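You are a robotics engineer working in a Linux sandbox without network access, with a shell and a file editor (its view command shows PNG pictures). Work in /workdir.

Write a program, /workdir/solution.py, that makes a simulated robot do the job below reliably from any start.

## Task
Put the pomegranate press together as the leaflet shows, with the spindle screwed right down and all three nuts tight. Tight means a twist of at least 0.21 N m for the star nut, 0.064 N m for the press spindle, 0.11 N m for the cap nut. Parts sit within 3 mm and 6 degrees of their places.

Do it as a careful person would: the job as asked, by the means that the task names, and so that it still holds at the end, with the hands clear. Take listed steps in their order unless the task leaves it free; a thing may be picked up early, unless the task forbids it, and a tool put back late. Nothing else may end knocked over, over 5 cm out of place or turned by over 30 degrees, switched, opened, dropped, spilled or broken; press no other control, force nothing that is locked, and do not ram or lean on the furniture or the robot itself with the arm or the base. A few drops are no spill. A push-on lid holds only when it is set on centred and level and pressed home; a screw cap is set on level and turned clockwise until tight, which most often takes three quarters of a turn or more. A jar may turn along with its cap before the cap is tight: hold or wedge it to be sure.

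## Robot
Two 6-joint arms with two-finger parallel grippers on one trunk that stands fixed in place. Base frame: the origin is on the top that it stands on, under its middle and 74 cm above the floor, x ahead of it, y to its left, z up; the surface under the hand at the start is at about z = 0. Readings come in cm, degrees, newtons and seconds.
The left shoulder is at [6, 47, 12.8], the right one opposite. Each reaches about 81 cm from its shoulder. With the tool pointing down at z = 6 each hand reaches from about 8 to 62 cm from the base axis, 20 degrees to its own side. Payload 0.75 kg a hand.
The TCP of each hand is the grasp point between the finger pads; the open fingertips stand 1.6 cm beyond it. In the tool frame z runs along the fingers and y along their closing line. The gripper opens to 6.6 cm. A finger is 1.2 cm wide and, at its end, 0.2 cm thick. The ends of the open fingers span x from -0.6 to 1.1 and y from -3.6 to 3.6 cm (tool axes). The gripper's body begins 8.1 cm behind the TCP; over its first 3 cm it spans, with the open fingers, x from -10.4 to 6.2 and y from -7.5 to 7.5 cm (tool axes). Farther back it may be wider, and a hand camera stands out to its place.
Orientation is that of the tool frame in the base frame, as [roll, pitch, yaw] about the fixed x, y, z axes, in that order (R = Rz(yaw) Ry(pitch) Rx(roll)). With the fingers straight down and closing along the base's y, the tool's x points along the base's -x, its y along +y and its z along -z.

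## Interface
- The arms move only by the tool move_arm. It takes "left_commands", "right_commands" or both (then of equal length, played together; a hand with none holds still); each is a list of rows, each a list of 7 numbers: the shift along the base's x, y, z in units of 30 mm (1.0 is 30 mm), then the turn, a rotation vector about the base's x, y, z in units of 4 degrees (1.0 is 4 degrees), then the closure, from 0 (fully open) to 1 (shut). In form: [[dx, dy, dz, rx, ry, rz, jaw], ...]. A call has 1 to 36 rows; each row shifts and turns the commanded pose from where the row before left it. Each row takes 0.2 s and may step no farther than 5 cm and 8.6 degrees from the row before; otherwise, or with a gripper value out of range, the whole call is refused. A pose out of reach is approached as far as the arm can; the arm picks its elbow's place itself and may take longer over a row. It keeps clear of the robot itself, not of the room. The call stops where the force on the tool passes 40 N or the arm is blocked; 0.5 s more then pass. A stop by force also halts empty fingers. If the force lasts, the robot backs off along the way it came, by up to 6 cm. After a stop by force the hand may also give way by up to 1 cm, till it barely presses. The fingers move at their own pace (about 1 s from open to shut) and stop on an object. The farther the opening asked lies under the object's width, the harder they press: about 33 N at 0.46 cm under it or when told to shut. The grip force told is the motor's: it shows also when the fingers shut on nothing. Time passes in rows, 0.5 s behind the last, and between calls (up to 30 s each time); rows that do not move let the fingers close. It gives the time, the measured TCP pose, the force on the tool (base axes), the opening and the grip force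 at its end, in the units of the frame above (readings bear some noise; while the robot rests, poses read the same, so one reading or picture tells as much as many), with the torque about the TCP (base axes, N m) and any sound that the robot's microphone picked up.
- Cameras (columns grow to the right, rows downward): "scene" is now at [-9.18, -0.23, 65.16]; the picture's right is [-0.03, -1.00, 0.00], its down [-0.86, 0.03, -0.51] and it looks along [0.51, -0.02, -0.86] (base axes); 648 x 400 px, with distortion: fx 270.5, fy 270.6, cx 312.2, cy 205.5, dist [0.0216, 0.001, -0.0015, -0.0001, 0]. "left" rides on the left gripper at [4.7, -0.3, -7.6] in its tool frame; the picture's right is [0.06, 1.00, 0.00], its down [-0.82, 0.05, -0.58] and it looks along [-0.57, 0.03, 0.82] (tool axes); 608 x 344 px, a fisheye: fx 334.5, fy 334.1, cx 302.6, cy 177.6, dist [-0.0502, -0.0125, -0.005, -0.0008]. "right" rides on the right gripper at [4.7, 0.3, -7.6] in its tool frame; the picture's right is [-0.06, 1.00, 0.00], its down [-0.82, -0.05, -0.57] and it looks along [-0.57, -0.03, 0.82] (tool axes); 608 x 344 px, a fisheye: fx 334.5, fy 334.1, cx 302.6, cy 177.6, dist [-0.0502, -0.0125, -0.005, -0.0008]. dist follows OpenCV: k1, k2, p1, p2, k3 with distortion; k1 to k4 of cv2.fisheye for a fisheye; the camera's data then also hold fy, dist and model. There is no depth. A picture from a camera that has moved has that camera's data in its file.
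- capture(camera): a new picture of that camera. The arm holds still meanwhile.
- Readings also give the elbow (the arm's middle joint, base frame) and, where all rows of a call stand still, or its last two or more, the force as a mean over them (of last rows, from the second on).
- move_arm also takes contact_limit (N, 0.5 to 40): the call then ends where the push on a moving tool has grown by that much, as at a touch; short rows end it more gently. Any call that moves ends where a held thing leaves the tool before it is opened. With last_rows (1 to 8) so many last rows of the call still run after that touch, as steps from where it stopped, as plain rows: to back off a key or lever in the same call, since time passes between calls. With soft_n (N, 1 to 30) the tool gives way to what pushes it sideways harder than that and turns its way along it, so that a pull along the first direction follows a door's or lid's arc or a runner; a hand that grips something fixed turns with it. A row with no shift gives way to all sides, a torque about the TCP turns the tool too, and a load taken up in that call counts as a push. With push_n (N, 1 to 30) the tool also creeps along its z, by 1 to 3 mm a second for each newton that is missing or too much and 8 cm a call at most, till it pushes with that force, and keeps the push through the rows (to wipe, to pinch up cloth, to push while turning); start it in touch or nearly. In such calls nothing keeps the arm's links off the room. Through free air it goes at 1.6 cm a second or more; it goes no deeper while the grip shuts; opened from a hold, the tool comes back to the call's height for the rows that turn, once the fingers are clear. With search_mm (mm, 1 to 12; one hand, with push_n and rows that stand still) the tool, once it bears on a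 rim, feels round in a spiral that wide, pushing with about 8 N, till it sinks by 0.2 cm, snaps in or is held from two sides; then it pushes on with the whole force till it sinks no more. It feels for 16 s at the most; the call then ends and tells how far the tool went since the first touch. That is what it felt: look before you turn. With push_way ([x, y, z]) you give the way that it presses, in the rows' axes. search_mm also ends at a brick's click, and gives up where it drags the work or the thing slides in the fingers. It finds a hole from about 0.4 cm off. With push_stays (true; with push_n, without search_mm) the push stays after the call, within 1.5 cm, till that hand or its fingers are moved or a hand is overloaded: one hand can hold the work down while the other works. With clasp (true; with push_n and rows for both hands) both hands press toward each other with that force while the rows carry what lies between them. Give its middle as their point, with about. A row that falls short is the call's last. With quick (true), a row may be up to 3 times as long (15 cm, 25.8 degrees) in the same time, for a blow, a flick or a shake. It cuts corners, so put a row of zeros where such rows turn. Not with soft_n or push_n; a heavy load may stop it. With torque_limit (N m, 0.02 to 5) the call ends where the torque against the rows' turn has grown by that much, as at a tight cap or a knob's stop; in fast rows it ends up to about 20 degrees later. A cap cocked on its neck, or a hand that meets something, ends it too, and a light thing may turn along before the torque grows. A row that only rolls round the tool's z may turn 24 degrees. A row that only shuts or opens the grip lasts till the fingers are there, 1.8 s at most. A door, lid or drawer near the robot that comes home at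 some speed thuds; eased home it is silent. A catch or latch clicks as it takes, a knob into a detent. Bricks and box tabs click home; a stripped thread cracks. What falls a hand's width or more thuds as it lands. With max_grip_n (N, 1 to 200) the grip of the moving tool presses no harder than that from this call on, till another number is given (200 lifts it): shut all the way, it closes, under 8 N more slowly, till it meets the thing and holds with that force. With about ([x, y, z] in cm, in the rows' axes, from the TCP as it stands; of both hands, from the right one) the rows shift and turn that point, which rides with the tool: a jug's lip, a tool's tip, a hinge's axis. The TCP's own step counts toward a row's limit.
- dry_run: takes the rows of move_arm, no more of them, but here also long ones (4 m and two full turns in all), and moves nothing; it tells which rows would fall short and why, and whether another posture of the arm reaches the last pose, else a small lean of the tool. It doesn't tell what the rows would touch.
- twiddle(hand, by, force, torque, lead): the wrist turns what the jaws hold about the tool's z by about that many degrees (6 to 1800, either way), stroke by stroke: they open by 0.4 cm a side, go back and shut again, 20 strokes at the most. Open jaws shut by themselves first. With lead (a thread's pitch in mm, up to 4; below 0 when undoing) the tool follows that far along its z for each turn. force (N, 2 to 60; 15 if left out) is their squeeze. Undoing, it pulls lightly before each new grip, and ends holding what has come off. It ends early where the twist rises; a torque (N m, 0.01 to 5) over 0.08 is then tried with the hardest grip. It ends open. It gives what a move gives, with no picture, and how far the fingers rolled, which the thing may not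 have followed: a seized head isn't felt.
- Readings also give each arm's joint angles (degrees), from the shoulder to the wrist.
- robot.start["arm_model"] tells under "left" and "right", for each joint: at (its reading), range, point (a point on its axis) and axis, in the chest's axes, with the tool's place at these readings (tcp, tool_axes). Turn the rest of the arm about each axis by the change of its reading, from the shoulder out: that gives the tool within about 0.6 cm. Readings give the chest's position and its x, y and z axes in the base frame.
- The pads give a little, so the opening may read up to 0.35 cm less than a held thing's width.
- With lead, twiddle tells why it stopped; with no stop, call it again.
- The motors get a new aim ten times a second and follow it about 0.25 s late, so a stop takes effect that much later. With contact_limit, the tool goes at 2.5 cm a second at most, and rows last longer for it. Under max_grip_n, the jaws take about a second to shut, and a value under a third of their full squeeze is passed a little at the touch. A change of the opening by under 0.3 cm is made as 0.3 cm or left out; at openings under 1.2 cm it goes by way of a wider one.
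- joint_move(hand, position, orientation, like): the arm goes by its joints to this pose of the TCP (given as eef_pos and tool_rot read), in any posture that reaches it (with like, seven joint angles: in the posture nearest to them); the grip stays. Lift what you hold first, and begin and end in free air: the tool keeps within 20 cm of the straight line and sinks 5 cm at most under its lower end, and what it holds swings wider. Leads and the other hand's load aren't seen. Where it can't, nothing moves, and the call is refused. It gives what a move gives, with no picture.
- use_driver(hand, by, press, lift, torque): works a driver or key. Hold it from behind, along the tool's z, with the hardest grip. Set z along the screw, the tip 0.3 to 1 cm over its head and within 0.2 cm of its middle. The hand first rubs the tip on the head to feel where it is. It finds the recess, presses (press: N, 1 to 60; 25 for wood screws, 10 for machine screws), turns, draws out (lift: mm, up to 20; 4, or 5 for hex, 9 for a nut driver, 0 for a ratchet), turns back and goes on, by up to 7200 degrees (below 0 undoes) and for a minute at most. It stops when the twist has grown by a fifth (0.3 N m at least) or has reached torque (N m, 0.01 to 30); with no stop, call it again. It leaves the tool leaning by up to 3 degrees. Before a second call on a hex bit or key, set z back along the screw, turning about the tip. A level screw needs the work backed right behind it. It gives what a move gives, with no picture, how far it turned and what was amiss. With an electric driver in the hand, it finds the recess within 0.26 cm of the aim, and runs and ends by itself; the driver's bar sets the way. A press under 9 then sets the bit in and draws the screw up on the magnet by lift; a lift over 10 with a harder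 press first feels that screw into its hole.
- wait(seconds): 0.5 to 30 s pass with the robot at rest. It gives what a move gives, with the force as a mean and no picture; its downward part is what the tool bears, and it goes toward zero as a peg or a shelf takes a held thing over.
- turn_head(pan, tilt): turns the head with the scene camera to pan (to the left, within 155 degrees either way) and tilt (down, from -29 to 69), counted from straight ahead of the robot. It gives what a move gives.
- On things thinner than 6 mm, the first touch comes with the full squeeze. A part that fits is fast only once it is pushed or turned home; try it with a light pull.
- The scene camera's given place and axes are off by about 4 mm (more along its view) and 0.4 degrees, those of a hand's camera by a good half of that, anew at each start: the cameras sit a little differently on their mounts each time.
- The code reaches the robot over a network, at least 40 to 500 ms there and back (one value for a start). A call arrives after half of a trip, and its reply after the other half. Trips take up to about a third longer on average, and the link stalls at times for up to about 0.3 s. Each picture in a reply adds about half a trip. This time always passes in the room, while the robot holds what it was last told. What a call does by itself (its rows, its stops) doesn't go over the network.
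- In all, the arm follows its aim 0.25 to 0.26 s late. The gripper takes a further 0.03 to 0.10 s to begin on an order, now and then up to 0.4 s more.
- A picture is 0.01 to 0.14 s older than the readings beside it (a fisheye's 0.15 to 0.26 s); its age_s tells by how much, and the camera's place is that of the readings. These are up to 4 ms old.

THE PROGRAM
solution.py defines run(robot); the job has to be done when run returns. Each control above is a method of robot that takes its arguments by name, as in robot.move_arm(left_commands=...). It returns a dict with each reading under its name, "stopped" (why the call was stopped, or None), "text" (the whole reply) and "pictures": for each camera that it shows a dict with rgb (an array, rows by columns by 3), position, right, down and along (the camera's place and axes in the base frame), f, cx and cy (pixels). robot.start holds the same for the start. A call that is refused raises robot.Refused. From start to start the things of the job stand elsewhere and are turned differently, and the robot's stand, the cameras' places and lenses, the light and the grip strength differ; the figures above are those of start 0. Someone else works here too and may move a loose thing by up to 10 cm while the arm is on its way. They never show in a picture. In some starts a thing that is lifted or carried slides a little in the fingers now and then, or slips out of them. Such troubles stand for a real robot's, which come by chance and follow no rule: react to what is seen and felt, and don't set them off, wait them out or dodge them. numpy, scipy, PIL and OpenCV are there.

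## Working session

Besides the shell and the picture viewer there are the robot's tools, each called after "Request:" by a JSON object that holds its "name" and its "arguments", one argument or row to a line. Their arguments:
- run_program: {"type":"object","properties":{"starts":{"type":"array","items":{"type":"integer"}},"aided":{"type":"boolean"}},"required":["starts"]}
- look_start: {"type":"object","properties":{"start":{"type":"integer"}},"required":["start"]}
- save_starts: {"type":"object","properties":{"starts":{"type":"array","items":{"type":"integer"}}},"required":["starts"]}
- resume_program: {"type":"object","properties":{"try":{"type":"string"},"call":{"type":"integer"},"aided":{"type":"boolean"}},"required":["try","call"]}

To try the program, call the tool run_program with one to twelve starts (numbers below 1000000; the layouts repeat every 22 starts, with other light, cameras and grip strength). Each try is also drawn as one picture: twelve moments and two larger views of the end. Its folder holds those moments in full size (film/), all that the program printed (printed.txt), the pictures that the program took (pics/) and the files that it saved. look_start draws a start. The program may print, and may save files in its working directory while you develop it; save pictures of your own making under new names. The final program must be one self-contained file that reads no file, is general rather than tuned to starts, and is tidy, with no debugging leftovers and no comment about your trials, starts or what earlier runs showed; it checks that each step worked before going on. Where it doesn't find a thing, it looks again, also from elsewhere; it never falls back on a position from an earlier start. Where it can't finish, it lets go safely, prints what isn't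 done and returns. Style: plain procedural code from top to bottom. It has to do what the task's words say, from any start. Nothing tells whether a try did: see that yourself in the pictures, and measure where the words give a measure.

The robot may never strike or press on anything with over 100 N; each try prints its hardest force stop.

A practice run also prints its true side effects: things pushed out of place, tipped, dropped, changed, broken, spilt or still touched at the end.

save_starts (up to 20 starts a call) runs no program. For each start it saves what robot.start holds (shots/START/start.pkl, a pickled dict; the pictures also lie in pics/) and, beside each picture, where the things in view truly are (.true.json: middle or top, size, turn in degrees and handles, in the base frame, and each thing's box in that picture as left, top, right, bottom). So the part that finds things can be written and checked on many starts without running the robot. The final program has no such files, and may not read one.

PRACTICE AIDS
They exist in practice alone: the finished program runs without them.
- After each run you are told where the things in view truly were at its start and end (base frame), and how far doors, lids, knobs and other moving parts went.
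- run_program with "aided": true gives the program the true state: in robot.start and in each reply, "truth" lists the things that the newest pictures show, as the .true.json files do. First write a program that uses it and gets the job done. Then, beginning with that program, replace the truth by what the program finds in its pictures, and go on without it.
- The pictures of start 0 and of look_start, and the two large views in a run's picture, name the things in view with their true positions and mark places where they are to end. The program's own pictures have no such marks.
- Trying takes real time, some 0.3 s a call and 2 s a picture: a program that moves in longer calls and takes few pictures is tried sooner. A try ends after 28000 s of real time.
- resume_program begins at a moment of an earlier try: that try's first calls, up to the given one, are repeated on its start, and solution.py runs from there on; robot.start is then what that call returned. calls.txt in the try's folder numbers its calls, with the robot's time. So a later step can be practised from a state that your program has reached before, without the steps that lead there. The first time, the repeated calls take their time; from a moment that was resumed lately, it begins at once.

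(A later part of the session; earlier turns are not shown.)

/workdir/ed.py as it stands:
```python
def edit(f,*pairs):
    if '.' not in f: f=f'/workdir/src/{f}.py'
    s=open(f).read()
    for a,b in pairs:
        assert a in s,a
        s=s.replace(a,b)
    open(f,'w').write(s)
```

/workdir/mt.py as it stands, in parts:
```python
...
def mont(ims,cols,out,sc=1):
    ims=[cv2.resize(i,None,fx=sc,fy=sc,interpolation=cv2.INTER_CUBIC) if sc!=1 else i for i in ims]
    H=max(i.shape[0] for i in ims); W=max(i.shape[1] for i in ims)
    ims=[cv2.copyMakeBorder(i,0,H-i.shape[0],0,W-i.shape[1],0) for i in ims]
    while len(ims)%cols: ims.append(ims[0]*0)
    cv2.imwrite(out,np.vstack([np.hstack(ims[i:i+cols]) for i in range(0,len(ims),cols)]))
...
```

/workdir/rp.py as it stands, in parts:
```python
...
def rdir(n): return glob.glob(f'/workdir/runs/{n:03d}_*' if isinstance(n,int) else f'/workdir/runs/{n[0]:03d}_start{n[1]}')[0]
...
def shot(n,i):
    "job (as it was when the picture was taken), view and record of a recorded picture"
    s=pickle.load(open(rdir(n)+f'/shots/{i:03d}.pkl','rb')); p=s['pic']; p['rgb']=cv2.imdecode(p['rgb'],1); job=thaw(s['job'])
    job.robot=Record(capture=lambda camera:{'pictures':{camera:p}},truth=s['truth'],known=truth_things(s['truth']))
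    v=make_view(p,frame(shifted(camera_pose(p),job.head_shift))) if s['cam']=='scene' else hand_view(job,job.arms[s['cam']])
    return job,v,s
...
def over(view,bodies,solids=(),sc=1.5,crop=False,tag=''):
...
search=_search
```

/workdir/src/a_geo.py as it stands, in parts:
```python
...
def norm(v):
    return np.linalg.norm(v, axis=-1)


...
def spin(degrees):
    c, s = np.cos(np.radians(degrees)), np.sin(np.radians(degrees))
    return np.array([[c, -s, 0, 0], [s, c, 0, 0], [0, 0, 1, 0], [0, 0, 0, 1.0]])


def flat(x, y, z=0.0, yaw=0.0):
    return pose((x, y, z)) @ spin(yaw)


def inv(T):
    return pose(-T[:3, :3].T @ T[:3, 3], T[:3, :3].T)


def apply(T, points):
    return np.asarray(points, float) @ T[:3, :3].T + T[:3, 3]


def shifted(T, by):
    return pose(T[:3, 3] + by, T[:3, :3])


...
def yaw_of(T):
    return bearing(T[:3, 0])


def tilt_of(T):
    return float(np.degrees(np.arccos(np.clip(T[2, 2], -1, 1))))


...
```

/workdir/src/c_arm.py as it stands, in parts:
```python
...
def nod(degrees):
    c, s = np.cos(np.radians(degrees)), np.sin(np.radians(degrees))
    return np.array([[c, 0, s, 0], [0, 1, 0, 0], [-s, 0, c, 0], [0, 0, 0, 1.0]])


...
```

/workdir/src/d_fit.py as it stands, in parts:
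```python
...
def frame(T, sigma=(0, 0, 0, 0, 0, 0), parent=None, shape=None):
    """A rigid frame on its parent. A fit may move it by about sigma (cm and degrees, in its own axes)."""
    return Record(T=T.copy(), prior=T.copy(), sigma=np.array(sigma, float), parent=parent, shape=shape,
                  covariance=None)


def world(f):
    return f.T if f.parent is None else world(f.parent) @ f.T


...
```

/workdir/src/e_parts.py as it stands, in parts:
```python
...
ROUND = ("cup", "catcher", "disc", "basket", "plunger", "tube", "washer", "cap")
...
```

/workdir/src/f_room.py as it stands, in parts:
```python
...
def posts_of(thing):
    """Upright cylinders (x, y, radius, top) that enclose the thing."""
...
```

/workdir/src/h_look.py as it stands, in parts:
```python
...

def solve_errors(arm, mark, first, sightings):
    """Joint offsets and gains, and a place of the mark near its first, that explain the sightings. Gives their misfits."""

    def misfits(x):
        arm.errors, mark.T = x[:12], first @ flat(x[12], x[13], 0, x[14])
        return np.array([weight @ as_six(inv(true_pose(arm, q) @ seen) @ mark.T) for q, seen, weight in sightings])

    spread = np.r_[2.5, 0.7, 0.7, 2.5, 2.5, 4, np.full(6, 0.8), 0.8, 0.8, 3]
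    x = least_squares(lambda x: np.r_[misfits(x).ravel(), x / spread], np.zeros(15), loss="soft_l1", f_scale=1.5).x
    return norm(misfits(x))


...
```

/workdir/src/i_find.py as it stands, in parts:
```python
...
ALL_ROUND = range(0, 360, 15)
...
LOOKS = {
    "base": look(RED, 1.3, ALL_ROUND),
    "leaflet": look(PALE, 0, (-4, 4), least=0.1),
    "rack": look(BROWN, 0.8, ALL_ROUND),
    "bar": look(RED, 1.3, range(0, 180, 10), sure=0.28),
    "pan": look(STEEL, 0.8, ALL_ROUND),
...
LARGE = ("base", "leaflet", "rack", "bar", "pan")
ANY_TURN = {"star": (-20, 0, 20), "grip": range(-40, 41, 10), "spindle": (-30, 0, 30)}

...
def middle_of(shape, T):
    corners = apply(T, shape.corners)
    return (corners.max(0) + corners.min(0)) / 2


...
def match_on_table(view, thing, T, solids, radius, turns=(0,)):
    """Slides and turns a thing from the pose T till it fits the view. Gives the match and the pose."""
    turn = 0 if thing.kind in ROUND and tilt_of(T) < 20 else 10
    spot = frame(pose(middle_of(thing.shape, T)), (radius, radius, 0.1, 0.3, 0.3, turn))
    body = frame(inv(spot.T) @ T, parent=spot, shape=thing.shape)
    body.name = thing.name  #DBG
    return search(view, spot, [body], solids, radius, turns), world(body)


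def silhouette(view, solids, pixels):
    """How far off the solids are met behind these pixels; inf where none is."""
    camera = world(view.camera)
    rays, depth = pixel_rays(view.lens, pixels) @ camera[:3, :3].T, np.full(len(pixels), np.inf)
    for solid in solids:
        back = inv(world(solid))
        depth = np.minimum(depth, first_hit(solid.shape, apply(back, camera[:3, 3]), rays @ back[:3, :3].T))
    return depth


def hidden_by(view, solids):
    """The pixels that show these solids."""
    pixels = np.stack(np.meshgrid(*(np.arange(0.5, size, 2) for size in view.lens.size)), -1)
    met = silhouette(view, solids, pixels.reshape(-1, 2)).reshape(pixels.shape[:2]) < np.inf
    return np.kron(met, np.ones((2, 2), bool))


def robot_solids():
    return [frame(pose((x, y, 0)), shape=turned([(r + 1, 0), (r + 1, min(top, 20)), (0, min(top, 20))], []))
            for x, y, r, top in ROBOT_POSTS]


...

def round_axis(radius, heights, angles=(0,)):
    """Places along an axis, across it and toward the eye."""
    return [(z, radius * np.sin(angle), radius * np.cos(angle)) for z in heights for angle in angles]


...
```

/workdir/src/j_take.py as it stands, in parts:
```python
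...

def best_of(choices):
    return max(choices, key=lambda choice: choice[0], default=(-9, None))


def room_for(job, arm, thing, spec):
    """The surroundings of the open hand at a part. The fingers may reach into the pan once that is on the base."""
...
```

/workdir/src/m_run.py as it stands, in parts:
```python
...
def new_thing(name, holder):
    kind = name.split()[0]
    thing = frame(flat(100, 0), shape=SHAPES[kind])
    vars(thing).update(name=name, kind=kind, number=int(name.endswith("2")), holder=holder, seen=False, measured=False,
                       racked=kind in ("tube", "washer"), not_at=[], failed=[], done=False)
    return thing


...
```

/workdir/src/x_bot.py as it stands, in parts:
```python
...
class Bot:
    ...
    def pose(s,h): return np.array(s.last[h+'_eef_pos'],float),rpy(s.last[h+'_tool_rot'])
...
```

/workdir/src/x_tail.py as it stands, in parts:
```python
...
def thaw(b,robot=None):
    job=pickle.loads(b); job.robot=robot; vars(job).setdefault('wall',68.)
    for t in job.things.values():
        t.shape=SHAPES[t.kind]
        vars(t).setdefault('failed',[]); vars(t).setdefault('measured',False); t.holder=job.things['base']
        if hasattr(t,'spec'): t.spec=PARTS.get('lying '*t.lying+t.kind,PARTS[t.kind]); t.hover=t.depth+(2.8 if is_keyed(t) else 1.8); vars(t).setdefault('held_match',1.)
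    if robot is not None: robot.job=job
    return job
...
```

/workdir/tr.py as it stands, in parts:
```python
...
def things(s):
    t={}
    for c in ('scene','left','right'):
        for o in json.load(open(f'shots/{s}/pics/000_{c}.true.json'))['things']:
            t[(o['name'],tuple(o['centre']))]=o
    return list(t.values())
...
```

```bash
cd /workdir && cat e9.py; grep -hE "^DROP|^VIEW" runs/031_start145/log.txt | cut -c1-140; sed -n 60,167p src/e_parts.py
```

```text
def true_of(job,thing,near):
    c=[(norm(np.array(o['centre'])[:2]-near[:2]),o) for o in job.robot.truth or [] if NAMES.get(o['name'])==thing.kind]
    return min(c,key=lambda x:x[0])[1] if c else None
def drop(job,thing,rng,height,leans):
    arm=job.arms['right']
    set_goal(thing); score,T=choose_grasp(job,arm,thing,thing.T)
    if score<0.6: return None
    fetch(job,arm,thing)
    room=surroundings(job,arm)
    places=table_places(job,thing,[arm])
    for k in range(200):
        P=places[rng.integers(min(len(places),8))][:3,3]
        T=tool_pose((P[0],P[1],height+rng.uniform(0,4)),rng.uniform(0,360),rng.choice(leans))
        T=shifted(T,(P-middle_of(thing.shape,T@in_hand(arm)))*(1,1,0))
        if within_limits(motor_angles(arm,T),3) and clearance(room,T,1)>1.5 and plan(arm,room,T): break
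    else: T=None
    if T is not None: travel(job,arm,T)
    W=world(thing); arm.load=None; thing.T=flat(*W[:2,3]); thing.parent=None; thing.seen=False
    set_gap(job,arm,FULL_GAP); rise(job,arm,4); park(job,arm)
    head_view(job); o=true_of(job,thing,W[:3,3])
    print('DROP',thing.name,'tilt at release',round(tilt_of(W)),W[:3,3],'shot',SHOT[0],o and (o['centre'],o['tilt'],o['yaw']))
    return o
def exp(robot):
    job=new_job(robot); keep_trying(job,get_ready); mark(job,'ready'); arm=job.arms['right']
    rng=np.random.default_rng(int(abs(job.things['base'].T[0,3])*1000))
    for name in ['washer 1','cap','star 1','cup','catcher','plunger','basket','star 2','disc','grip','bar']:
        thing=job.things[name]
        try:
            free_hands(job)
            o=drop(job,thing,rng,4 if name=='washer 1' else 9,(0,) if name=='washer 1' else (-85,-75,-65,75,85,60))
            if o is None: continue
            mark(job,'drop '+name)
            if name=='washer 1':
                try:
                    look_round(job); fetch(job,arm,thing); v=hand_view(job,arm); measure_held(job,arm,v,True); print('WASHER',true_of(job,thing,world(thing)[:3,3]),world(thing)[:3,3],tilt_of(world(thing)))
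                except Trouble as t: print('Trouble',t); debug_trouble(job,thing)
                continue
            c=np.array(o['centre']); job.clutter.append((c[0],c[1],3.5,5))
            for dist,turn,lean in ((27,0,-15),(16,0,0),(16,70,-15)):
                bring_camera(job,arm,c+rng.normal(0,1,3)*(1,1,0),dist,tool_pose(c,bearing(c-SHOULDER['right'])+turn,lean)); hand_view(job,arm)
                o2=true_of(job,thing,c); print('VIEW',name,dist,'shot',SHOT[0],o2 and (o2['centre'],o2['tilt'],o2['yaw']))
        except Trouble as t: print('Trouble',t)
def run(robot): logged(exp,robot)
DROP washer 1 tilt at release 1 [ 14.33 -10.54   5.8 ] shot 16 ([15.2, -10.8, 0.1], 0, 169.0)
DROP cap tilt at release 75 [  9.36 -10.46  10.85] shot 28 None
DROP star 1 tilt at release 64 [ 12.34 -11.48  11.35] shot 32 ([7.9, -7.6, 0.9], 180, -176.0)
VIEW star 1 27 shot 33 ([7.9, -7.6, 0.9], 180, -176.0)
VIEW star 1 16 shot 34 ([7.9, -7.6, 0.9], 180, -176.0)
VIEW star 1 16 shot 35 ([7.9, -7.6, 0.9], 180, -176.0)
DROP cup tilt at release 85 [ 26.68 -23.3   11.36] shot 39 ([20.5, -20.7, 3.0], 145, -59.0)
VIEW cup 27 shot 40 ([20.5, -20.7, 3.0], 145, -59.0)
VIEW cup 16 shot 41 ([20.5, -20.7, 3.0], 145, -59.0)
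VIEW cup 16 shot 42 ([20.5, -20.7, 3.0], 145, -59.0)
DROP catcher tilt at release 60 [ 15.27 -10.92  11.47] shot 46 None
DROP basket tilt at release 1 [11.23 12.66  1.55] shot 50 None
DROP star 2 tilt at release 74 [ 17.2  -12.41  12.14] shot 54 ([7.9, -7.6, 0.9], 180, -176.0)
VIEW star 2 27 shot 55 ([7.9, -7.6, 0.9], 180, -176.0)
VIEW star 2 16 shot 56 ([7.9, -7.6, 0.9], 180, -176.0)
VIEW star 2 16 shot 57 ([7.9, -7.6, 0.9], 180, -176.0)
DROP bar tilt at release 74 [ 16.91 -11.18  12.36] shot 61 ([19.9, -2.9, 0.9], 0, 92.0)
VIEW bar 27 shot 62 ([19.9, -2.9, 0.9], 0, 92.0)
VIEW bar 16 shot 63 ([19.9, -2.9, 0.9], 0, 92.0)
VIEW bar 16 shot 64 ([19.9, -2.9, 0.9], 0, 92.0)
                   [(4.68, 1.6, 64), (4.44, 1.6, 64), (4.32, 0.42, 48), (4.68, 0, 48), (0.18, 1.28, 8)],
                   [(4.68, 0, 4.68, 1.6, 4), (0.28, 0.42, 0.28, 1.1, 3)])
    for x in RODS:
        side = np.sign(x)
        add_block(shape, (4.55 * side, 8.2 * side), (-1.28, 1.28), (0, 0.42), (10, 8))
        add_ring(shape, 0.47, 0.42, (x, 0), 20)
        add_block(shape, (0.53 * side, 0.74 * side), (-4.7, -7.75), (0, 1.16), (0, 10))
        shape.posts.append((x, 0, 1.7, 0.45))
    shape.posts += [(0, -5.5, 1, 1.2), (0, -7, 1, 1.2)]
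    return shape


def bar_shape():
    shape = new_shape()
    add_block(shape, (-8.2, 8.2), (-1.6, 1.6), (0, 1.8), (60, 14), foot=True)
    for x, radius in ((RODS[0], 0.475), (0, 0.68), (RODS[1], 0.475)):
        add_ring(shape, radius, 1.8, (x, 0), 24)
    shape.posts = [(x, 0, 1.8, 1.8) for x in np.linspace(-6.8, 6.8, 9)]
    return shape


def rack_shape():
    shape = turned([(1.29, 0.8), (1.29, 3), (0.62, 3), (0.62, 0.8)], [(1.29, 3, 32), (0.62, 3, 20), (1.29, 0.8, 24)],
                   [(1.29, 0.8, 1.29, 3, 5)])
    add_block(shape, (-12.48, 11.48), (-2.99, 2.99), (0, 0.78), (36, 10), foot=True)
    for x in RIDGES:
        add_block(shape, (x - 0.36, x + 0.36), (-2.48, 2.48), (0.78, 1.57), (2, 10))
        shape.posts += [(x, y, 0.4, 1.6) for y in np.linspace(-2.2, 2.2, 7)]
    shape.posts += [(x, 0, 0.5, 3.6) for x in PEGS]
    shape.posts += [(x, y, 1.55, 0.78) for x in np.linspace(-11, 10, 12) for y in (-1.5, 1.5)]
    return shape


def star_shape():
    shape = turned([(0.89, 0), (0.89, 0.7), (1.27, 0.7), (1.27, 1.59), (1.0, 1.72), (0, 1.8)], [(0.89, 0, 20)])
    for z in (0.7, 1.59):
        add_loop(shape, lobed(1.3, 1.6, 6, 48), z)
    for angle in (30, 90, 150):
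        add_hull(shape, apply(spin(angle), box((-1.52, 1.52), (-0.2, 0.2), (0.7, 1.57))))
    shape.posts = [(0, 0, 1.6, 1.8)]
    return shape


def square_edges(shape, half, z, count):
    corners = [(half, half, z), (-half, half, z), (-half, -half, z), (half, -half, z)]
    for a, b in zip(corners, corners[1:] + corners[:1]):
        add_line(shape, a, b, count)


def grip_shape():
    shape = turned([(2.6, 0), (2.69, 0.16), (2.69, 0.96), (2.56, 1.2), (0, 1.2)], [])
    for z in (0.16, 0.96):
        add_loop(shape, lobed(2.88, 2.715, 12, 96), z)
    square_edges(shape, 0.4, 1.2, 8)
    shape.posts = [(0, 0, 2.88, 1.2)]
    return shape


def spindle_shape():
    collar = [(1.2, 3.86), (1.31, 3.96), (1.31, 5.93), (1.2, 6.03)]
    shape = turned([(0, 0), (0.33, 0), (0.56, 0.7), (0.56, 3.86), *collar, (0.29, 6.03), (0.29, 8.1), (0, 8.2)],
                   [(0.33, 0, 10), *[(*rim, 32) for rim in collar], (0.2, 8.18, 14)],
                   [(0.33, 0, 0.52, 0.7, 3), (0.585, 0.8, 0.585, 3.8, 10), (1.31, 4, 1.31, 5.9, 8), (0.29, 7.3, 0.29, 8, 5)])
    add_hull(shape, box((-0.38, 0.38), (-0.38, 0.38), (6, 7.16)))
    for z in (6.03, 7.17):
        square_edges(shape, 0.39, z, 3)
    for x, y, _ in box((-0.39, 0.39), (-0.39, 0.39), (0,)):
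        add_line(shape, (x, y, 6), (x, y, 7.2), 5)
    shape.posts = [(0, 0, 1.3, 6), (0, 0, 0.5, 8.2)]
    return shape


def leaflet_shape():
    """The leaflet leans back from its lower edge."""
    shape = new_shape()
    corners = [(0, -LEAFLET[1], 0), (0, LEAFLET[1], 0), LEAFLET, LEAFLET * (1, -1, 1)]
    add_hull(shape, corners + [LEAFLET * (1, 1, 0), LEAFLET * (1, -1, 0)])
    for a, b in zip(corners, corners[1:] + corners[:1]):
        add_line(shape, a, b, 25)
    shape.posts = [(x, y, 3, 0.5) for x in (3, 8, 13) for y in np.linspace(-18.5, 18.5, 11)]
    return shape


SHAPES = {
    "leaflet": leaflet_shape(),
    "base": base_shape(),
    "rack": rack_shape(),
    "cup": turned([(0, 0), (2.39, 0), (2.39, 4), (2.13, 4), (2.08, 0.38), (0, 0.38)],
                  [(2.39, 4, 48), (2.13, 4, 48), (2.39, 0.05, 48), (2.03, 0.38, 32)], [(2.39, 0.3, 2.39, 3.7, 8)]),
    "catcher": turned([(0, 0), (1.7, 0), (1.9, 1.8), (2.71, 1.8), (2.71, 2), (1.82, 2), (1.52, 0.28), (0, 0.28)],
                      [(2.71, 2, 48), (1.82, 2, 48), (1.52, 0.28, 32)]),
    "pan": pan_shape(),
    "disc": turned([(0, 0), (2.72, 0), (2.72, 1.0), (2.6, 1.2), (0, 1.2)], [(2.72, 1.1, 64), (0.31, 1.2, 20), (2.7, 0, 32)]),
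    "basket": turned([(3.095, 0), (3.095, 5.5), (2.865, 5.5), (2.865, 0)],
                     [(3.095, 5.5, 64), (2.865, 5.5, 64), (3.095, 0, 48), (2.865, 0, 48)], [(3.095, 0.3, 3.095, 5.2, 12)]),
    "plunger": turned([(0, 0), (2.72, 0), (2.72, 0.45), (0.8, 0.45), (0.8, 5.8), (0, 5.8)],
                      [(2.72, 0, 48), (2.72, 0.45, 48), (0.8, 5.8, 24)], [(0.8, 0.45, 0.8, 5.8, 12)]),
    "tube": turned([(0.8, 0), (0.8, 9.1), (0.47, 9.1)], [(0.8, 9.1, 28), (0.47, 9.1, 18), (0.8, 0, 20)],
                   [(0.8, 0, 0.8, 9.1, 20)]),
    "bar": bar_shape(),
    "washer": turned([(0.44, 0), (0.8, 0), (0.8, 0.18), (0.44, 0.18)], [(0.8, 0.18, 28), (0.44, 0.18, 18), (0.8, 0, 28)]),
    "star": star_shape(),
    "spindle": spindle_shape(),
    "grip": grip_shape(),
    "cap": turned([(1.1, 0), (1.1, 1.3), (0.6, 1.65), (0, 1.8)], [(1.1, 0, 32), (1.1, 1.3, 32)], [(1.1, 0, 1.1, 1.3, 4)]),
}
ROUND = ("cup", "catcher", "disc", "basket", "plunger", "tube", "washer", "cap")
SHAPES["plunger"].posts = [(0, 0, 2.75, 0.5), (0, 0, 0.8, 5.8)]
```

```bash
cd /workdir && sed -n 1,154p src/d_fit.py; grep -n "def frame" -A8 src/*.py | head -14
```

```text
from b_solid import *
# ---------------------------------------------------------------- fitting shapes to pictures

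GAMMA = 2.2
FOCUS_RANGE = 5.5


def frame(T, sigma=(0, 0, 0, 0, 0, 0), parent=None, shape=None):
    """A rigid frame on its parent. A fit may move it by about sigma (cm and degrees, in its own axes)."""
    return Record(T=T.copy(), prior=T.copy(), sigma=np.array(sigma, float), parent=parent, shape=shape,
                  covariance=None)


def world(f):
    return f.T if f.parent is None else world(f.parent) @ f.T


def chain(f):
    return [] if f is None else [f] + chain(f.parent)


def make_view(picture, camera):
    """A picture prepared for edge search, taken from the frame camera."""
    rgb = picture["rgb"].astype(np.float32)
    light = cv2.GaussianBlur((rgb + 6) ** GAMMA, (0, 0), 0.7)
    return Record(lens=lens_of(picture), rgb=rgb, light=light, camera=camera, mask=None, focus=None)


def pixels_of(view, points):
    return project(view.lens, apply(inv(world(view.camera)), points))


def unhidden(view, points, solids, slack=0.07):
    eye = world(view.camera)[:3, 3]
    rays = points - eye
    free = np.ones(len(points), bool)
    limit = 1 - slack / norm(rays)
    for solid in solids:
        back = inv(world(solid))
        free &= first_hit(solid.shape, apply(back, eye), rays @ back[:3, :3].T) > limit
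    return free


def visible_edges(view, body, solids):
    """The edges of a body that this view shows: own points, pixels and normals in the picture.

    Where the view has a focus, edges count the less the farther they are from it."""
    T = world(body)
    points, tangents = edges_seen_from(body.shape, apply(inv(T), world(view.camera)[:3, 3]))
    placed = apply(T, points)
    pixels = pixels_of(view, placed)
    along = pixels_of(view, placed + 0.01 * tangents @ T[:3, :3].T) - pixels
    scale = view.lens.f[0] / norm(placed - world(view.camera)[:3, 3])
    keep = in_picture(view.lens, pixels) & (norm(along) > 0.0015 * scale)
    if view.mask is not None:
        keep &= sample(view.mask, pixels) < 0.05
    if view.focus is not None:
        keep &= (np.arange(len(points)) * 0.618 % 1) * norm(placed - view.focus) ** 2 < FOCUS_RANGE ** 2
    index = np.flatnonzero(keep)
    index = index[unhidden(view, placed[index], solids)]
    return Record(view=view, body=body, index=index, points=points[index], pixels=pixels[index],
                  normals=unit(along[index])[:, ::-1] * (1, -1))


def edge_profiles(edges, reach):
    """Strength of the change in colour across each edge, at half-pixel steps along its normal."""
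    steps = np.arange(-reach - 1, reach + 1.01, 0.5)
    n = edges.normals[:, None, None]
    grid = (edges.pixels[:, None, None] + n * steps[:, None, None]
            + n[..., ::-1] * (1, -1) * np.array([-1.2, 0, 1.2])[:, None])
    light = sample(edges.view.light, grid).mean(2)
    level = cv2.GaussianBlur(light, (41, 1), 7)[:, 1:-2] if reach > 4 else light.mean(1, keepdims=True)
    strength = norm((light[:, 3:] - light[:, :-3]) * level ** (0.5 / GAMMA - 1)) * 3.3 / GAMMA
    if edges.view.mask is not None:
        strength *= sample(edges.view.mask, grid[:, 1:-2, 1]) < 0.3
    return steps[:-3] + 0.75, strength


def find_edges(edges, reach):
    """Keeps the three best places along each normal where the picture has an edge."""
    steps, s = edge_profiles(edges, reach)
    left, mid, right = s[:, :-2], s[:, 1:-1], s[:, 2:]
    peaks = np.where((mid > left) & (mid >= right), mid, 0)
    order = np.argsort(-peaks * np.exp(-0.5 * (steps[1:-1] / reach) ** 2), axis=1)[:, :3]
    offset = steps[1:-1] + 0.25 * (right - left) / np.maximum(2 * mid - left - right, 1e-3)
    edges.offsets = np.take_along_axis(offset, order, 1)
    strength = np.take_along_axis(peaks, order, 1)
    edges.trust = np.clip((strength - 1.5) / (strength + 7.0), 0, 1)


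def edge_errors(edges, tolerance):
    """Distance of each model edge from the picture's edges (pixels), its weight and its gradient."""
    placed = apply(world(edges.body), edges.points)
    probes = pixels_of(edges.view, placed + 0.01 * np.r_[np.zeros((1, 3)), np.eye(3)][:, None])
    across = ((probes - edges.pixels) * edges.normals).sum(-1)
    errors = across[0][:, None] - edges.offsets
    weights = edges.trust / (1 + (errors / tolerance) ** 2) ** 2
    best = weights.argmax(1)[:, None]
    return (placed, np.take_along_axis(errors, best, 1)[:, 0], np.take_along_axis(weights, best, 1)[:, 0],
            (across[1:] - across[0]).T / 0.01)


def edge_jacobian(edges, placed, gradient, free):
    J = np.zeros((len(placed), 6 * len(free)))
    for k, f in enumerate(free):
        sign = any(f is g for g in chain(edges.body)) - any(f is g for g in chain(edges.view.camera))
        if sign:
            T = world(f)
            J[:, 6 * k:6 * k + 3] = sign * gradient @ T[:3, :3]
            J[:, 6 * k + 3:6 * k + 6] = sign * np.radians(np.cross(placed - T[:3, 3], gradient) @ T[:3, :3])
    return J


def fit(sights, reaches=(8, 4, 2.5, 2)):
    """Moves the free frames until the bodies' edges lie on the pictures' edges.

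    sights is a list of (view, bodies to match, other solids that may hide them).
    """
    free = []
    for view, bodies, _ in sights:
        for f in chain(view.camera) + [g for body in bodies for g in chain(body)]:
            if f.sigma.any() and not any(f is g for g in free):
                free.append(f)
    sigma = np.maximum(np.concatenate([f.sigma for f in free]), 1e-5)
    for reach in reaches:
        found = [visible_edges(view, body, bodies + others) for view, bodies, others in sights for body in bodies]
        found = [edges for edges in found if len(edges.index)]
        for edges in found:
            find_edges(edges, reach)
        for tolerance in reach * np.array([0.7, 0.5, 0.4]):
            H = np.diag(sigma ** -2.0)
            pull = H @ np.concatenate([as_six(inv(f.prior) @ f.T) for f in free])
            for edges in found:
                placed, errors, weights, gradient = edge_errors(edges, tolerance)
                J = edge_jacobian(edges, placed, gradient, free)
                weighted = J.T * weights / tolerance ** 2
                H += weighted @ J
                pull += weighted @ errors
            for f, step in zip(free, np.linalg.solve(H, -pull).reshape(-1, 6)):
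                f.T = f.T @ from_six(step)
    covariance = np.linalg.inv(H)
    for k, f in enumerate(free):
        f.covariance = covariance[6 * k:6 * k + 6, 6 * k:6 * k + 6]


def agreement(view, bodies, solids):
    """How well the bodies' visible edges lie on edges of the picture, from 0 to 1."""
    weights = [np.zeros(3)]
    for body in bodies:
        edges = visible_edges(view, body, bodies + solids)
        if len(edges.index):
            find_edges(edges, 2)
            weights.append(edge_errors(edges, 1.5)[2])
    return float(np.concatenate(weights).mean())
src/d_fit.py:8:def frame(T, sigma=(0, 0, 0, 0, 0, 0), parent=None, shape=None):
src/d_fit.py-9-    """A rigid frame on its parent. A fit may move it by about sigma (cm and degrees, in its own axes)."""
src/d_fit.py-10-    return Record(T=T.copy(), prior=T.copy(), sigma=np.array(sigma, float), parent=parent, shape=shape,
src/d_fit.py-11-                  covariance=None)
src/d_fit.py-12-
src/d_fit.py-13-
src/d_fit.py-14-def world(f):
src/d_fit.py-15-    return f.T if f.parent is None else world(f.parent) @ f.T
src/d_fit.py-16-
```

```bash
cd /workdir && python - <<'E'
from ed import edit
edit('i_find',
('''ANY_TURN = {''','''TIPS_TO = {"cup": 90, "catcher": 56, "basket": 90, "plunger": 110, "star": 42, "cap": 90}
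ANY_TURN = {'''),
('''    turn = 0 if thing.kind in ROUND and tilt_of(T) < 20 else 10
    spot = frame(pose(middle_of(thing.shape, T)), (radius, radius, 0.1, 0.3, 0.3, turn))
    body = frame(inv(spot.T) @ T, parent=spot, shape=thing.shape)
    body.name = thing.name  #DBG
    return search(view, spot, [body], solids, radius, turns), world(body)
''','''    turn = 0 if thing.kind in ROUND and tilt_of(T) < 20 else 10
    leeway = (0.4, 3, 3) if thing.fallen else (0.1, 0.3, 0.3)
    spot = frame(pose(middle_of(thing.shape, T)), (radius, radius, *leeway, turn))
    body = frame(inv(spot.T) @ T, parent=spot, shape=thing.shape)
    body.name = thing.name  #DBG
    return search(view, spot, [body], solids, radius, turns), world(body)


def resting(shape, T, xy, height=0.0):
    """The shape turned like T, with its middle over xy and its lowest point at this height."""
    return shifted(T, np.r_[xy - middle_of(shape, T)[:2], height - apply(T, shape.corners)[:, 2].min()])


def match_fallen(view, thing, T, solids, radius):
    """The same for a part that has fallen. It may lie on something low, lean on it or have tipped over."""
    shape, spec, xy = thing.shape, LOOKS[thing.kind], middle_of(thing.shape, T)[:2]
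    turns, below = ANY_TURN.get(thing.kind, spec.turns), heights_round(T, shape, solids)
    found = [match_on_table(view, thing, resting(shape, spec.rest, xy, height), solids, radius, turns)
             for height in {0.0, max(below[below < 2])}]
    level = spin(yaw_of(best_of(found)[1] @ inv(spec.rest))) @ spec.rest
    poses = [(spin(way) @ nod(tilt) @ spin(-way) @ level, ANY_TURN.get(thing.kind, (0,)))
             for way in range(0, 360, 60) for tilt in (10, 22) if below.any()]
    poses += [(nod(TIPS_TO[thing.kind]), ALL_ROUND)] if thing.kind in TIPS_TO else []
    for T, turns in poses:
        match, T = match_on_table(view, thing, resting(shape, T, xy), solids, radius, turns)
        found.append((0.9 * match, T))
    return best_of(found)
'''),
('''def round_axis(''','''def heights_round(T, shape, others):
    """The heights of the table and of the other things within a shape's span round its place."""
    middle = middle_of(shape, T)
    span = norm(apply(T, shape.corners)[:, :2] - middle[:2]).max() + 1
    posts = np.array([(*middle[:2], 0, 0)] + [post for other in others for post in posts_of(other)])
    return posts[norm(posts[:, :2] - middle[:2]) - posts[:, 2] < span, 3]


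def round_axis('''))
s=open('src/j_take.py').read()
b='''def best_of(choices):
    return max(choices, key=lambda choice: choice[0], default=(-9, None))


'''
open('src/j_take.py','w').write(s.replace(b,''))
edit('h_look',('def solve_errors(',b+'def solve_errors('))
edit('m_run',("racked=kind in (\"tube\", \"washer\"), not_at","racked=kind in (\"tube\", \"washer\"), fallen=False, not_at"))
edit('x_tail',("vars(t).setdefault('failed',[]);","vars(t).setdefault('failed',[]); vars(t).setdefault('fallen',False);"))
E
cat > q33.py <<'E'
exec(open('rp.py').read())
import re,time
ims=[]
for st in eval(sys.argv[1]):
    run=(31,st)
    for l in open(rdir(run)+'/log.txt'):
        m=re.match(r'VIEW (.*?) (\d+) shot (\d+) (.*)',l)
        if not m or m[2]!='16' or m[4]=='None': continue
        c,tilt,yaw=eval(m[4]); c=np.array(c)
        if tilt>130: continue
        job,v,s=shot(run,int(m[3])); th=job.things[m[1]]; th.fallen=True
        B=job.robot.known.get('base'); others=[o for o in job.things.values() if o.seen and o is not th and norm(o.T[:3,3]-c)<25]
        t0=time.time(); T0=flat(*(c[:2]+np.random.default_rng(0).normal(0,.7,2)))
        match,T=match_fallen(v,th,T0,others,2.8); mid=apply(T,(0,0,th.shape.corners[:,2].max()/2))
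        ok=abs(tilt_of(T)-tilt)<7
        print(st,m[3],m[1],'true',c[2],tilt,'est',round(mid[2],1),round(tilt_of(T)),'dxy',(mid-c)[:2],round(match,2),f'{time.time()-t0:.1f}s','' if ok else 'BAD',flush=True)
        if not ok: ims.append(cv2.resize(over(v,[frame(T,shape=th.shape)],others,tag=f'{st} {m[3]} {m[1]} {tilt} {tilt_of(T):.0f}'),(456,258)))
if ims: mont(ims[:16],4,f'v/o{sys.argv[2]}.png')
E
(OMP_NUM_THREADS=1 python q33.py 'range(145,151)' 1 > v/a.txt 2>&1 & OMP_NUM_THREADS=1 python q33.py 'range(151,157)' 2 > v/b.txt 2>&1; wait); cat v/a.txt v/b.txt | sort -k3,3 -s | cut -c1-90
```

```text
145 63 bar true 0.9 0 est 0.8 1 dxy [-0.87  0.11] 0.37 4.1s 
145 64 bar true 0.9 0 est 0.8 1 dxy [-0.77  0.17] 0.57 3.8s 
147 65 bar true 2.0 7 est 1.9 7 dxy [ 1.08 -0.16] 0.47 0.8s 
147 66 bar true 2.0 7 est 1.2 4 dxy [ 1.25 -0.41] 0.11 1.3s 
149 79 bar true 1.1 1 est 0.9 1 dxy [-0.3  -0.11] 0.2 1.3s 
149 80 bar true 1.1 1 est 1.0 2 dxy [-0.66  0.09] 0.19 1.1s 
150 68 bar true 2.3 0 est 2.2 0 dxy [ 0.1  -0.55] 0.49 2.4s 
150 69 bar true 2.3 0 est 2.2 2 dxy [ 0.08 -0.58] 0.45 2.4s 
153 65 bar true 0.9 0 est 0.6 0 dxy [ 0.41 -0.23] 0.51 0.7s 
153 66 bar true 0.9 0 est 0.5 2 dxy [ 0.41 -0.22] 0.53 1.5s 
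154 64 bar true 2.1 12 est 2.2 11 dxy [ 0.55 -0.35] 0.41 4.3s 
154 65 bar true 2.1 12 est 2.2 11 dxy [ 0.59 -0.32] 0.4 3.9s 
155 75 bar true 3.3 22 est 1.0 5 dxy [0.84 0.87] 0.18 1.0s BAD
155 76 bar true 3.2 22 est 1.4 1 dxy [ 0.17 -0.57] 0.17 1.0s BAD
156 81 bar true 0.9 0 est 0.9 0 dxy [-0.45  0.55] 0.42 0.9s 
156 82 bar true 0.9 0 est 0.8 3 dxy [-0.44  0.61] 0.42 0.9s 
147 44 basket true 3.1 90 est 3.2 89 dxy [ 0.8  -0.19] 0.28 1.6s 
147 45 basket true 3.1 90 est 3.3 90 dxy [-0.17  1.87] 0.19 1.6s 
148 51 basket true 2.8 0 est 2.8 1 dxy [ 0.18 -0.16] 0.26 3.1s 
148 52 basket true 2.8 0 est 2.8 1 dxy [ 0.19 -0.15] 0.32 2.9s 
149 58 basket true 2.8 0 est 2.8 0 dxy [-0.45 -0.17] 0.46 1.0s 
149 59 basket true 2.8 0 est 2.9 0 dxy [-0.36 -0.13] 0.44 2.7s 
150 61 basket true 3.1 90 est 2.9 91 dxy [ 0.21 -0.47] 0.32 3.0s 
150 62 basket true 3.1 90 est 3.1 90 dxy [ 0.15 -0.56] 0.34 2.5s 
151 56 basket true 2.8 0 est 2.8 0 dxy [-0.61  0.58] 0.38 1.7s 
151 57 basket true 2.8 0 est 2.8 1 dxy [-0.52  0.58] 0.48 1.6s 
152 60 basket true 2.8 0 est 2.6 2 dxy [ 1.7  -0.87] 0.27 1.5s 
152 61 basket true 2.8 0 est 2.8 2 dxy [ 1.54 -0.92] 0.5 1.4s 
153 51 basket true 3.1 90 est 2.9 90 dxy [2.9  0.29] 0.15 3.3s 
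153 52 basket true 3.1 90 est 3.1 91 dxy [ 0.45 -0.06] 0.35 2.2s 
154 48 basket true 2.8 0 est 2.8 0 dxy [ 0.43 -0.33] 0.35 1.6s 
154 49 basket true 2.8 0 est 2.9 1 dxy [ 0.5  -0.35] 0.42 1.5s 
155 54 basket true 3.1 90 est 2.8 1 dxy [ 0.26 -0.38] 0.13 1.5s BAD
155 55 basket true 3.1 90 est 2.6 0 dxy [ 0.46 -0.63] 0.12 1.4s BAD
156 60 basket true 2.8 0 est 2.7 0 dxy [-1.09  0.25] 0.37 1.3s 
156 61 basket true 2.8 0 est 2.7 1 dxy [-1.05  0.29] 0.41 1.3s 
150 26 cap true 1.1 87 est 0.5 2 dxy [ 0.46 -0.42] 0.27 1.5s BAD
155 19 cap true 1.1 87 est 0.9 89 dxy [ 0.93 -0.68] 0.28 1.3s 
155 20 cap true 1.1 87 est 1.2 21 dxy [ 0.48 -0.7 ] 0.23 1.3s BAD
156 31 cap true 0.9 0 est 1.0 0 dxy [-0.49  0.47] 0.36 1.2s 
156 32 cap true 0.9 0 est 1.1 1 dxy [-0.44  0.47] 0.37 0.9s 
147 37 catcher true 1.0 0 est 1.0 1 dxy [ 0.36 -0.56] 0.41 1.6s 
147 38 catcher true 1.0 0 est 1.0 0 dxy [ 0.49 -0.54] 0.56 1.7s 
148 44 catcher true 1.9 56 est 1.2 2 dxy [-0.12 -0.3 ] 0.17 1.6s BAD
148 45 catcher true 1.9 56 est 1.2 1 dxy [ 0.07 -0.14] 0.11 2.1s BAD
149 44 catcher true 1.0 0 est 1.0 1 dxy [-0.46 -0.15] 0.63 1.3s 
149 45 catcher true 1.0 0 est 1.0 0 dxy [-0.37 -0.08] 0.58 0.9s 
150 47 catcher true 1.0 0 est 2.0 51 dxy [1.43 1.78] 0.49 1.5s BAD
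150 48 catcher true 1.0 0 est 0.9 0 dxy [-0.2  -0.43] 0.68 1.8s 
151 48 catcher true 1.0 0 est 1.0 0 dxy [-0.52  0.53] 0.57 1.4s 
151 49 catcher true 1.0 0 est 1.0 0 dxy [-0.47  0.5 ] 0.61 1.6s 
152 46 catcher true 1.0 0 est 1.1 0 dxy [ 0.93 -1.14] 0.55 1.3s 
152 47 catcher true 1.0 0 est 1.0 0 dxy [ 0.93 -1.1 ] 0.63 1.6s 
154 41 catcher true 2.4 0 est 2.5 0 dxy [ 0.49 -0.38] 0.5 2.9s 
154 42 catcher true 2.4 0 est 2.5 0 dxy [ 0.55 -0.34] 0.54 3.0s 
155 40 catcher true 1.0 0 est 1.1 0 dxy [ 0.27 -0.61] 0.48 1.7s 
155 41 catcher true 1.0 0 est 1.1 1 dxy [ 0.28 -0.58] 0.61 1.8s 
147 30 cup true 2.0 0 est 2.1 1 dxy [ 0.71 -0.3 ] 0.4 1.4s 
147 31 cup true 2.0 0 est 1.8 1 dxy [ 0.64 -0.27] 0.35 0.7s 
151 41 cup true 2.1 3 est 2.1 3 dxy [-0.72  0.34] 0.43 2.1s 
151 42 cup true 2.1 3 est 2.1 3 dxy [-0.71  0.32] 0.4 2.6s 
155 33 cup true 2.0 0 est 1.8 1 dxy [ 0.37 -0.43] 0.45 1.0s 
155 34 cup true 2.0 0 est 1.8 1 dxy [ 0.37 -0.38] 0.45 1.0s 
156 45 cup true 2.0 0 est 1.9 0 dxy [-0.7   0.63] 0.47 1.0s 
156 46 cup true 2.0 0 est 1.9 0 dxy [-0.75  0.62] 0.43 1.3s 
156 74 disc true 0.6 0 est 0.5 1 dxy [-0.91  0.22] 0.52 0.1s 
156 75 disc true 0.6 0 est 0.5 0 dxy [-0.9   0.26] 0.55 0.1s 
147 58 grip true 0.6 0 est 0.8 0 dxy [ 1.03 -0.36] 0.47 0.3s 
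147 59 grip true 0.6 0 est 1.0 0 dxy [ 1.11 -0.21] 0.45 0.4s 
148 65 grip true 0.6 0 est 0.7 0 dxy [ 0.05 -0.07] 0.42 0.4s 
148 66 grip true 0.6 0 est 0.7 1 dxy [ 0.06 -0.1 ] 0.43 0.5s 
149 72 grip true 0.6 0 est 0.7 1 dxy [-0.57 -0.02] 0.52 0.3s 
149 73 grip true 0.6 0 est 0.8 3 dxy [-0.44 -0.17] 0.46 0.4s 
151 70 grip true 0.6 0 est 0.8 1 dxy [-0.98  0.3 ] 0.44 0.4s 
151 71 grip true 0.6 0 est 0.8 3 dxy [-0.88  0.28] 0.43 0.4s 
152 67 grip true 0.6 0 est 0.7 0 dxy [ 1.15 -0.79] 0.54 0.4s 
152 68 grip true 0.6 0 est 0.6 3 dxy [ 1.15 -0.71] 0.52 0.4s 
153 58 grip true 0.6 0 est 0.4 3 dxy [ 0.3  -0.42] 0.46 4.4s 
153 59 grip true 0.6 0 est 0.5 1 dxy [ 0.39 -0.44] 0.49 0.2s 
155 68 grip true 0.6 0 est 0.8 0 dxy [ 0.16 -0.65] 0.41 0.4s 
155 69 grip true 0.6 0 est 1.0 4 dxy [ 0.22 -0.64] 0.43 0.3s 
149 51 plunger true 2.9 0 est 3.0 1 dxy [-0.51 -0.11] 0.48 0.8s 
149 52 plunger true 2.9 0 est 3.0 0 dxy [-0.41 -0.11] 0.45 2.7s 
150 54 plunger true 1.8 110 est 1.7 111 dxy [ 0.08 -0.21] 0.4 1.5s 
150 55 plunger true 1.8 110 est 1.6 111 dxy [ 0.05 -0.2 ] 0.43 1.9s 
152 53 plunger true 1.8 110 est 1.5 108 dxy [ 0.1  -1.45] 0.17 1.4s 
152 54 plunger true 1.8 110 est 1.4 112 dxy [-0.06 -1.4 ] 0.46 1.8s 
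153 44 plunger true 1.8 110 est 1.4 112 dxy [ 0.36 -0.18] 0.39 3.1s 
153 45 plunger true 1.8 110 est 1.5 110 dxy [ 0.28 -0.22] 0.34 2.0s 
155 47 plunger true 2.9 0 est 2.7 1 dxy [ 0.45 -0.2 ] 0.55 0.8s 
155 48 plunger true 2.9 0 est 2.8 2 dxy [ 0.39 -0.33] 0.46 1.1s 
156 53 plunger true 2.9 0 est 2.9 1 dxy [-0.79  0.44] 0.43 1.6s 
156 54 plunger true 2.9 0 est 2.9 1 dxy [-0.68  0.43] 0.42 1.7s 
147 23 star 1 true 1.2 42 est 1.4 40 dxy [ 0.6  -0.64] 0.24 0.9s 
147 24 star 1 true 1.2 42 est 0.7 2 dxy [ 0.84 -0.54] 0.36 0.9s BAD
148 58 star 2 true 0.9 0 est 1.0 1 dxy [ 0.08 -0.18] 0.49 1.2s 
148 59 star 2 true 0.9 0 est 1.0 1 dxy [ 0.15 -0.23] 0.44 1.2s 
149 65 star 2 true 1.2 42 est 0.7 1 dxy [-0.52 -0.12] 0.22 0.9s BAD
149 66 star 2 true 1.2 42 est 1.0 2 dxy [-0.35  0.06] 0.24 1.0s BAD
150 33 star 1 true 0.9 0 est 1.1 1 dxy [ 0.21 -0.28] 0.54 1.3s 
150 34 star 1 true 0.9 0 est 1.1 1 dxy [ 0.29 -0.24] 0.47 1.2s 
151 34 star 1 true 0.9 0 est 1.0 1 dxy [-0.72  0.61] 0.46 3.1s 
151 35 star 1 true 0.9 0 est 1.0 1 dxy [-0.63  0.57] 0.42 2.9s 
151 63 star 2 true 0.9 0 est 1.0 1 dxy [-0.6   0.78] 0.4 3.5s 
151 64 star 2 true 0.9 0 est 1.0 1 dxy [-0.58  0.67] 0.42 2.3s 
153 27 star 1 true 0.9 0 est 0.9 1 dxy [ 0.48 -0.4 ] 0.52 0.7s 
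153 28 star 1 true 0.9 0 est 0.9 2 dxy [ 0.51 -0.44] 0.52 2.4s 
154 27 star 1 true 0.9 0 est 1.0 1 dxy [ 0.22 -0.58] 0.43 1.6s 
154 28 star 1 true 0.9 0 est 1.0 1 dxy [ 0.3  -0.67] 0.44 0.9s 
156 67 star 2 true 0.9 0 est 1.0 1 dxy [-0.51  0.61] 0.48 1.1s 
156 68 star 2 true 0.9 0 est 1.0 1 dxy [-0.43  0.55] 0.48 1.0s 
```

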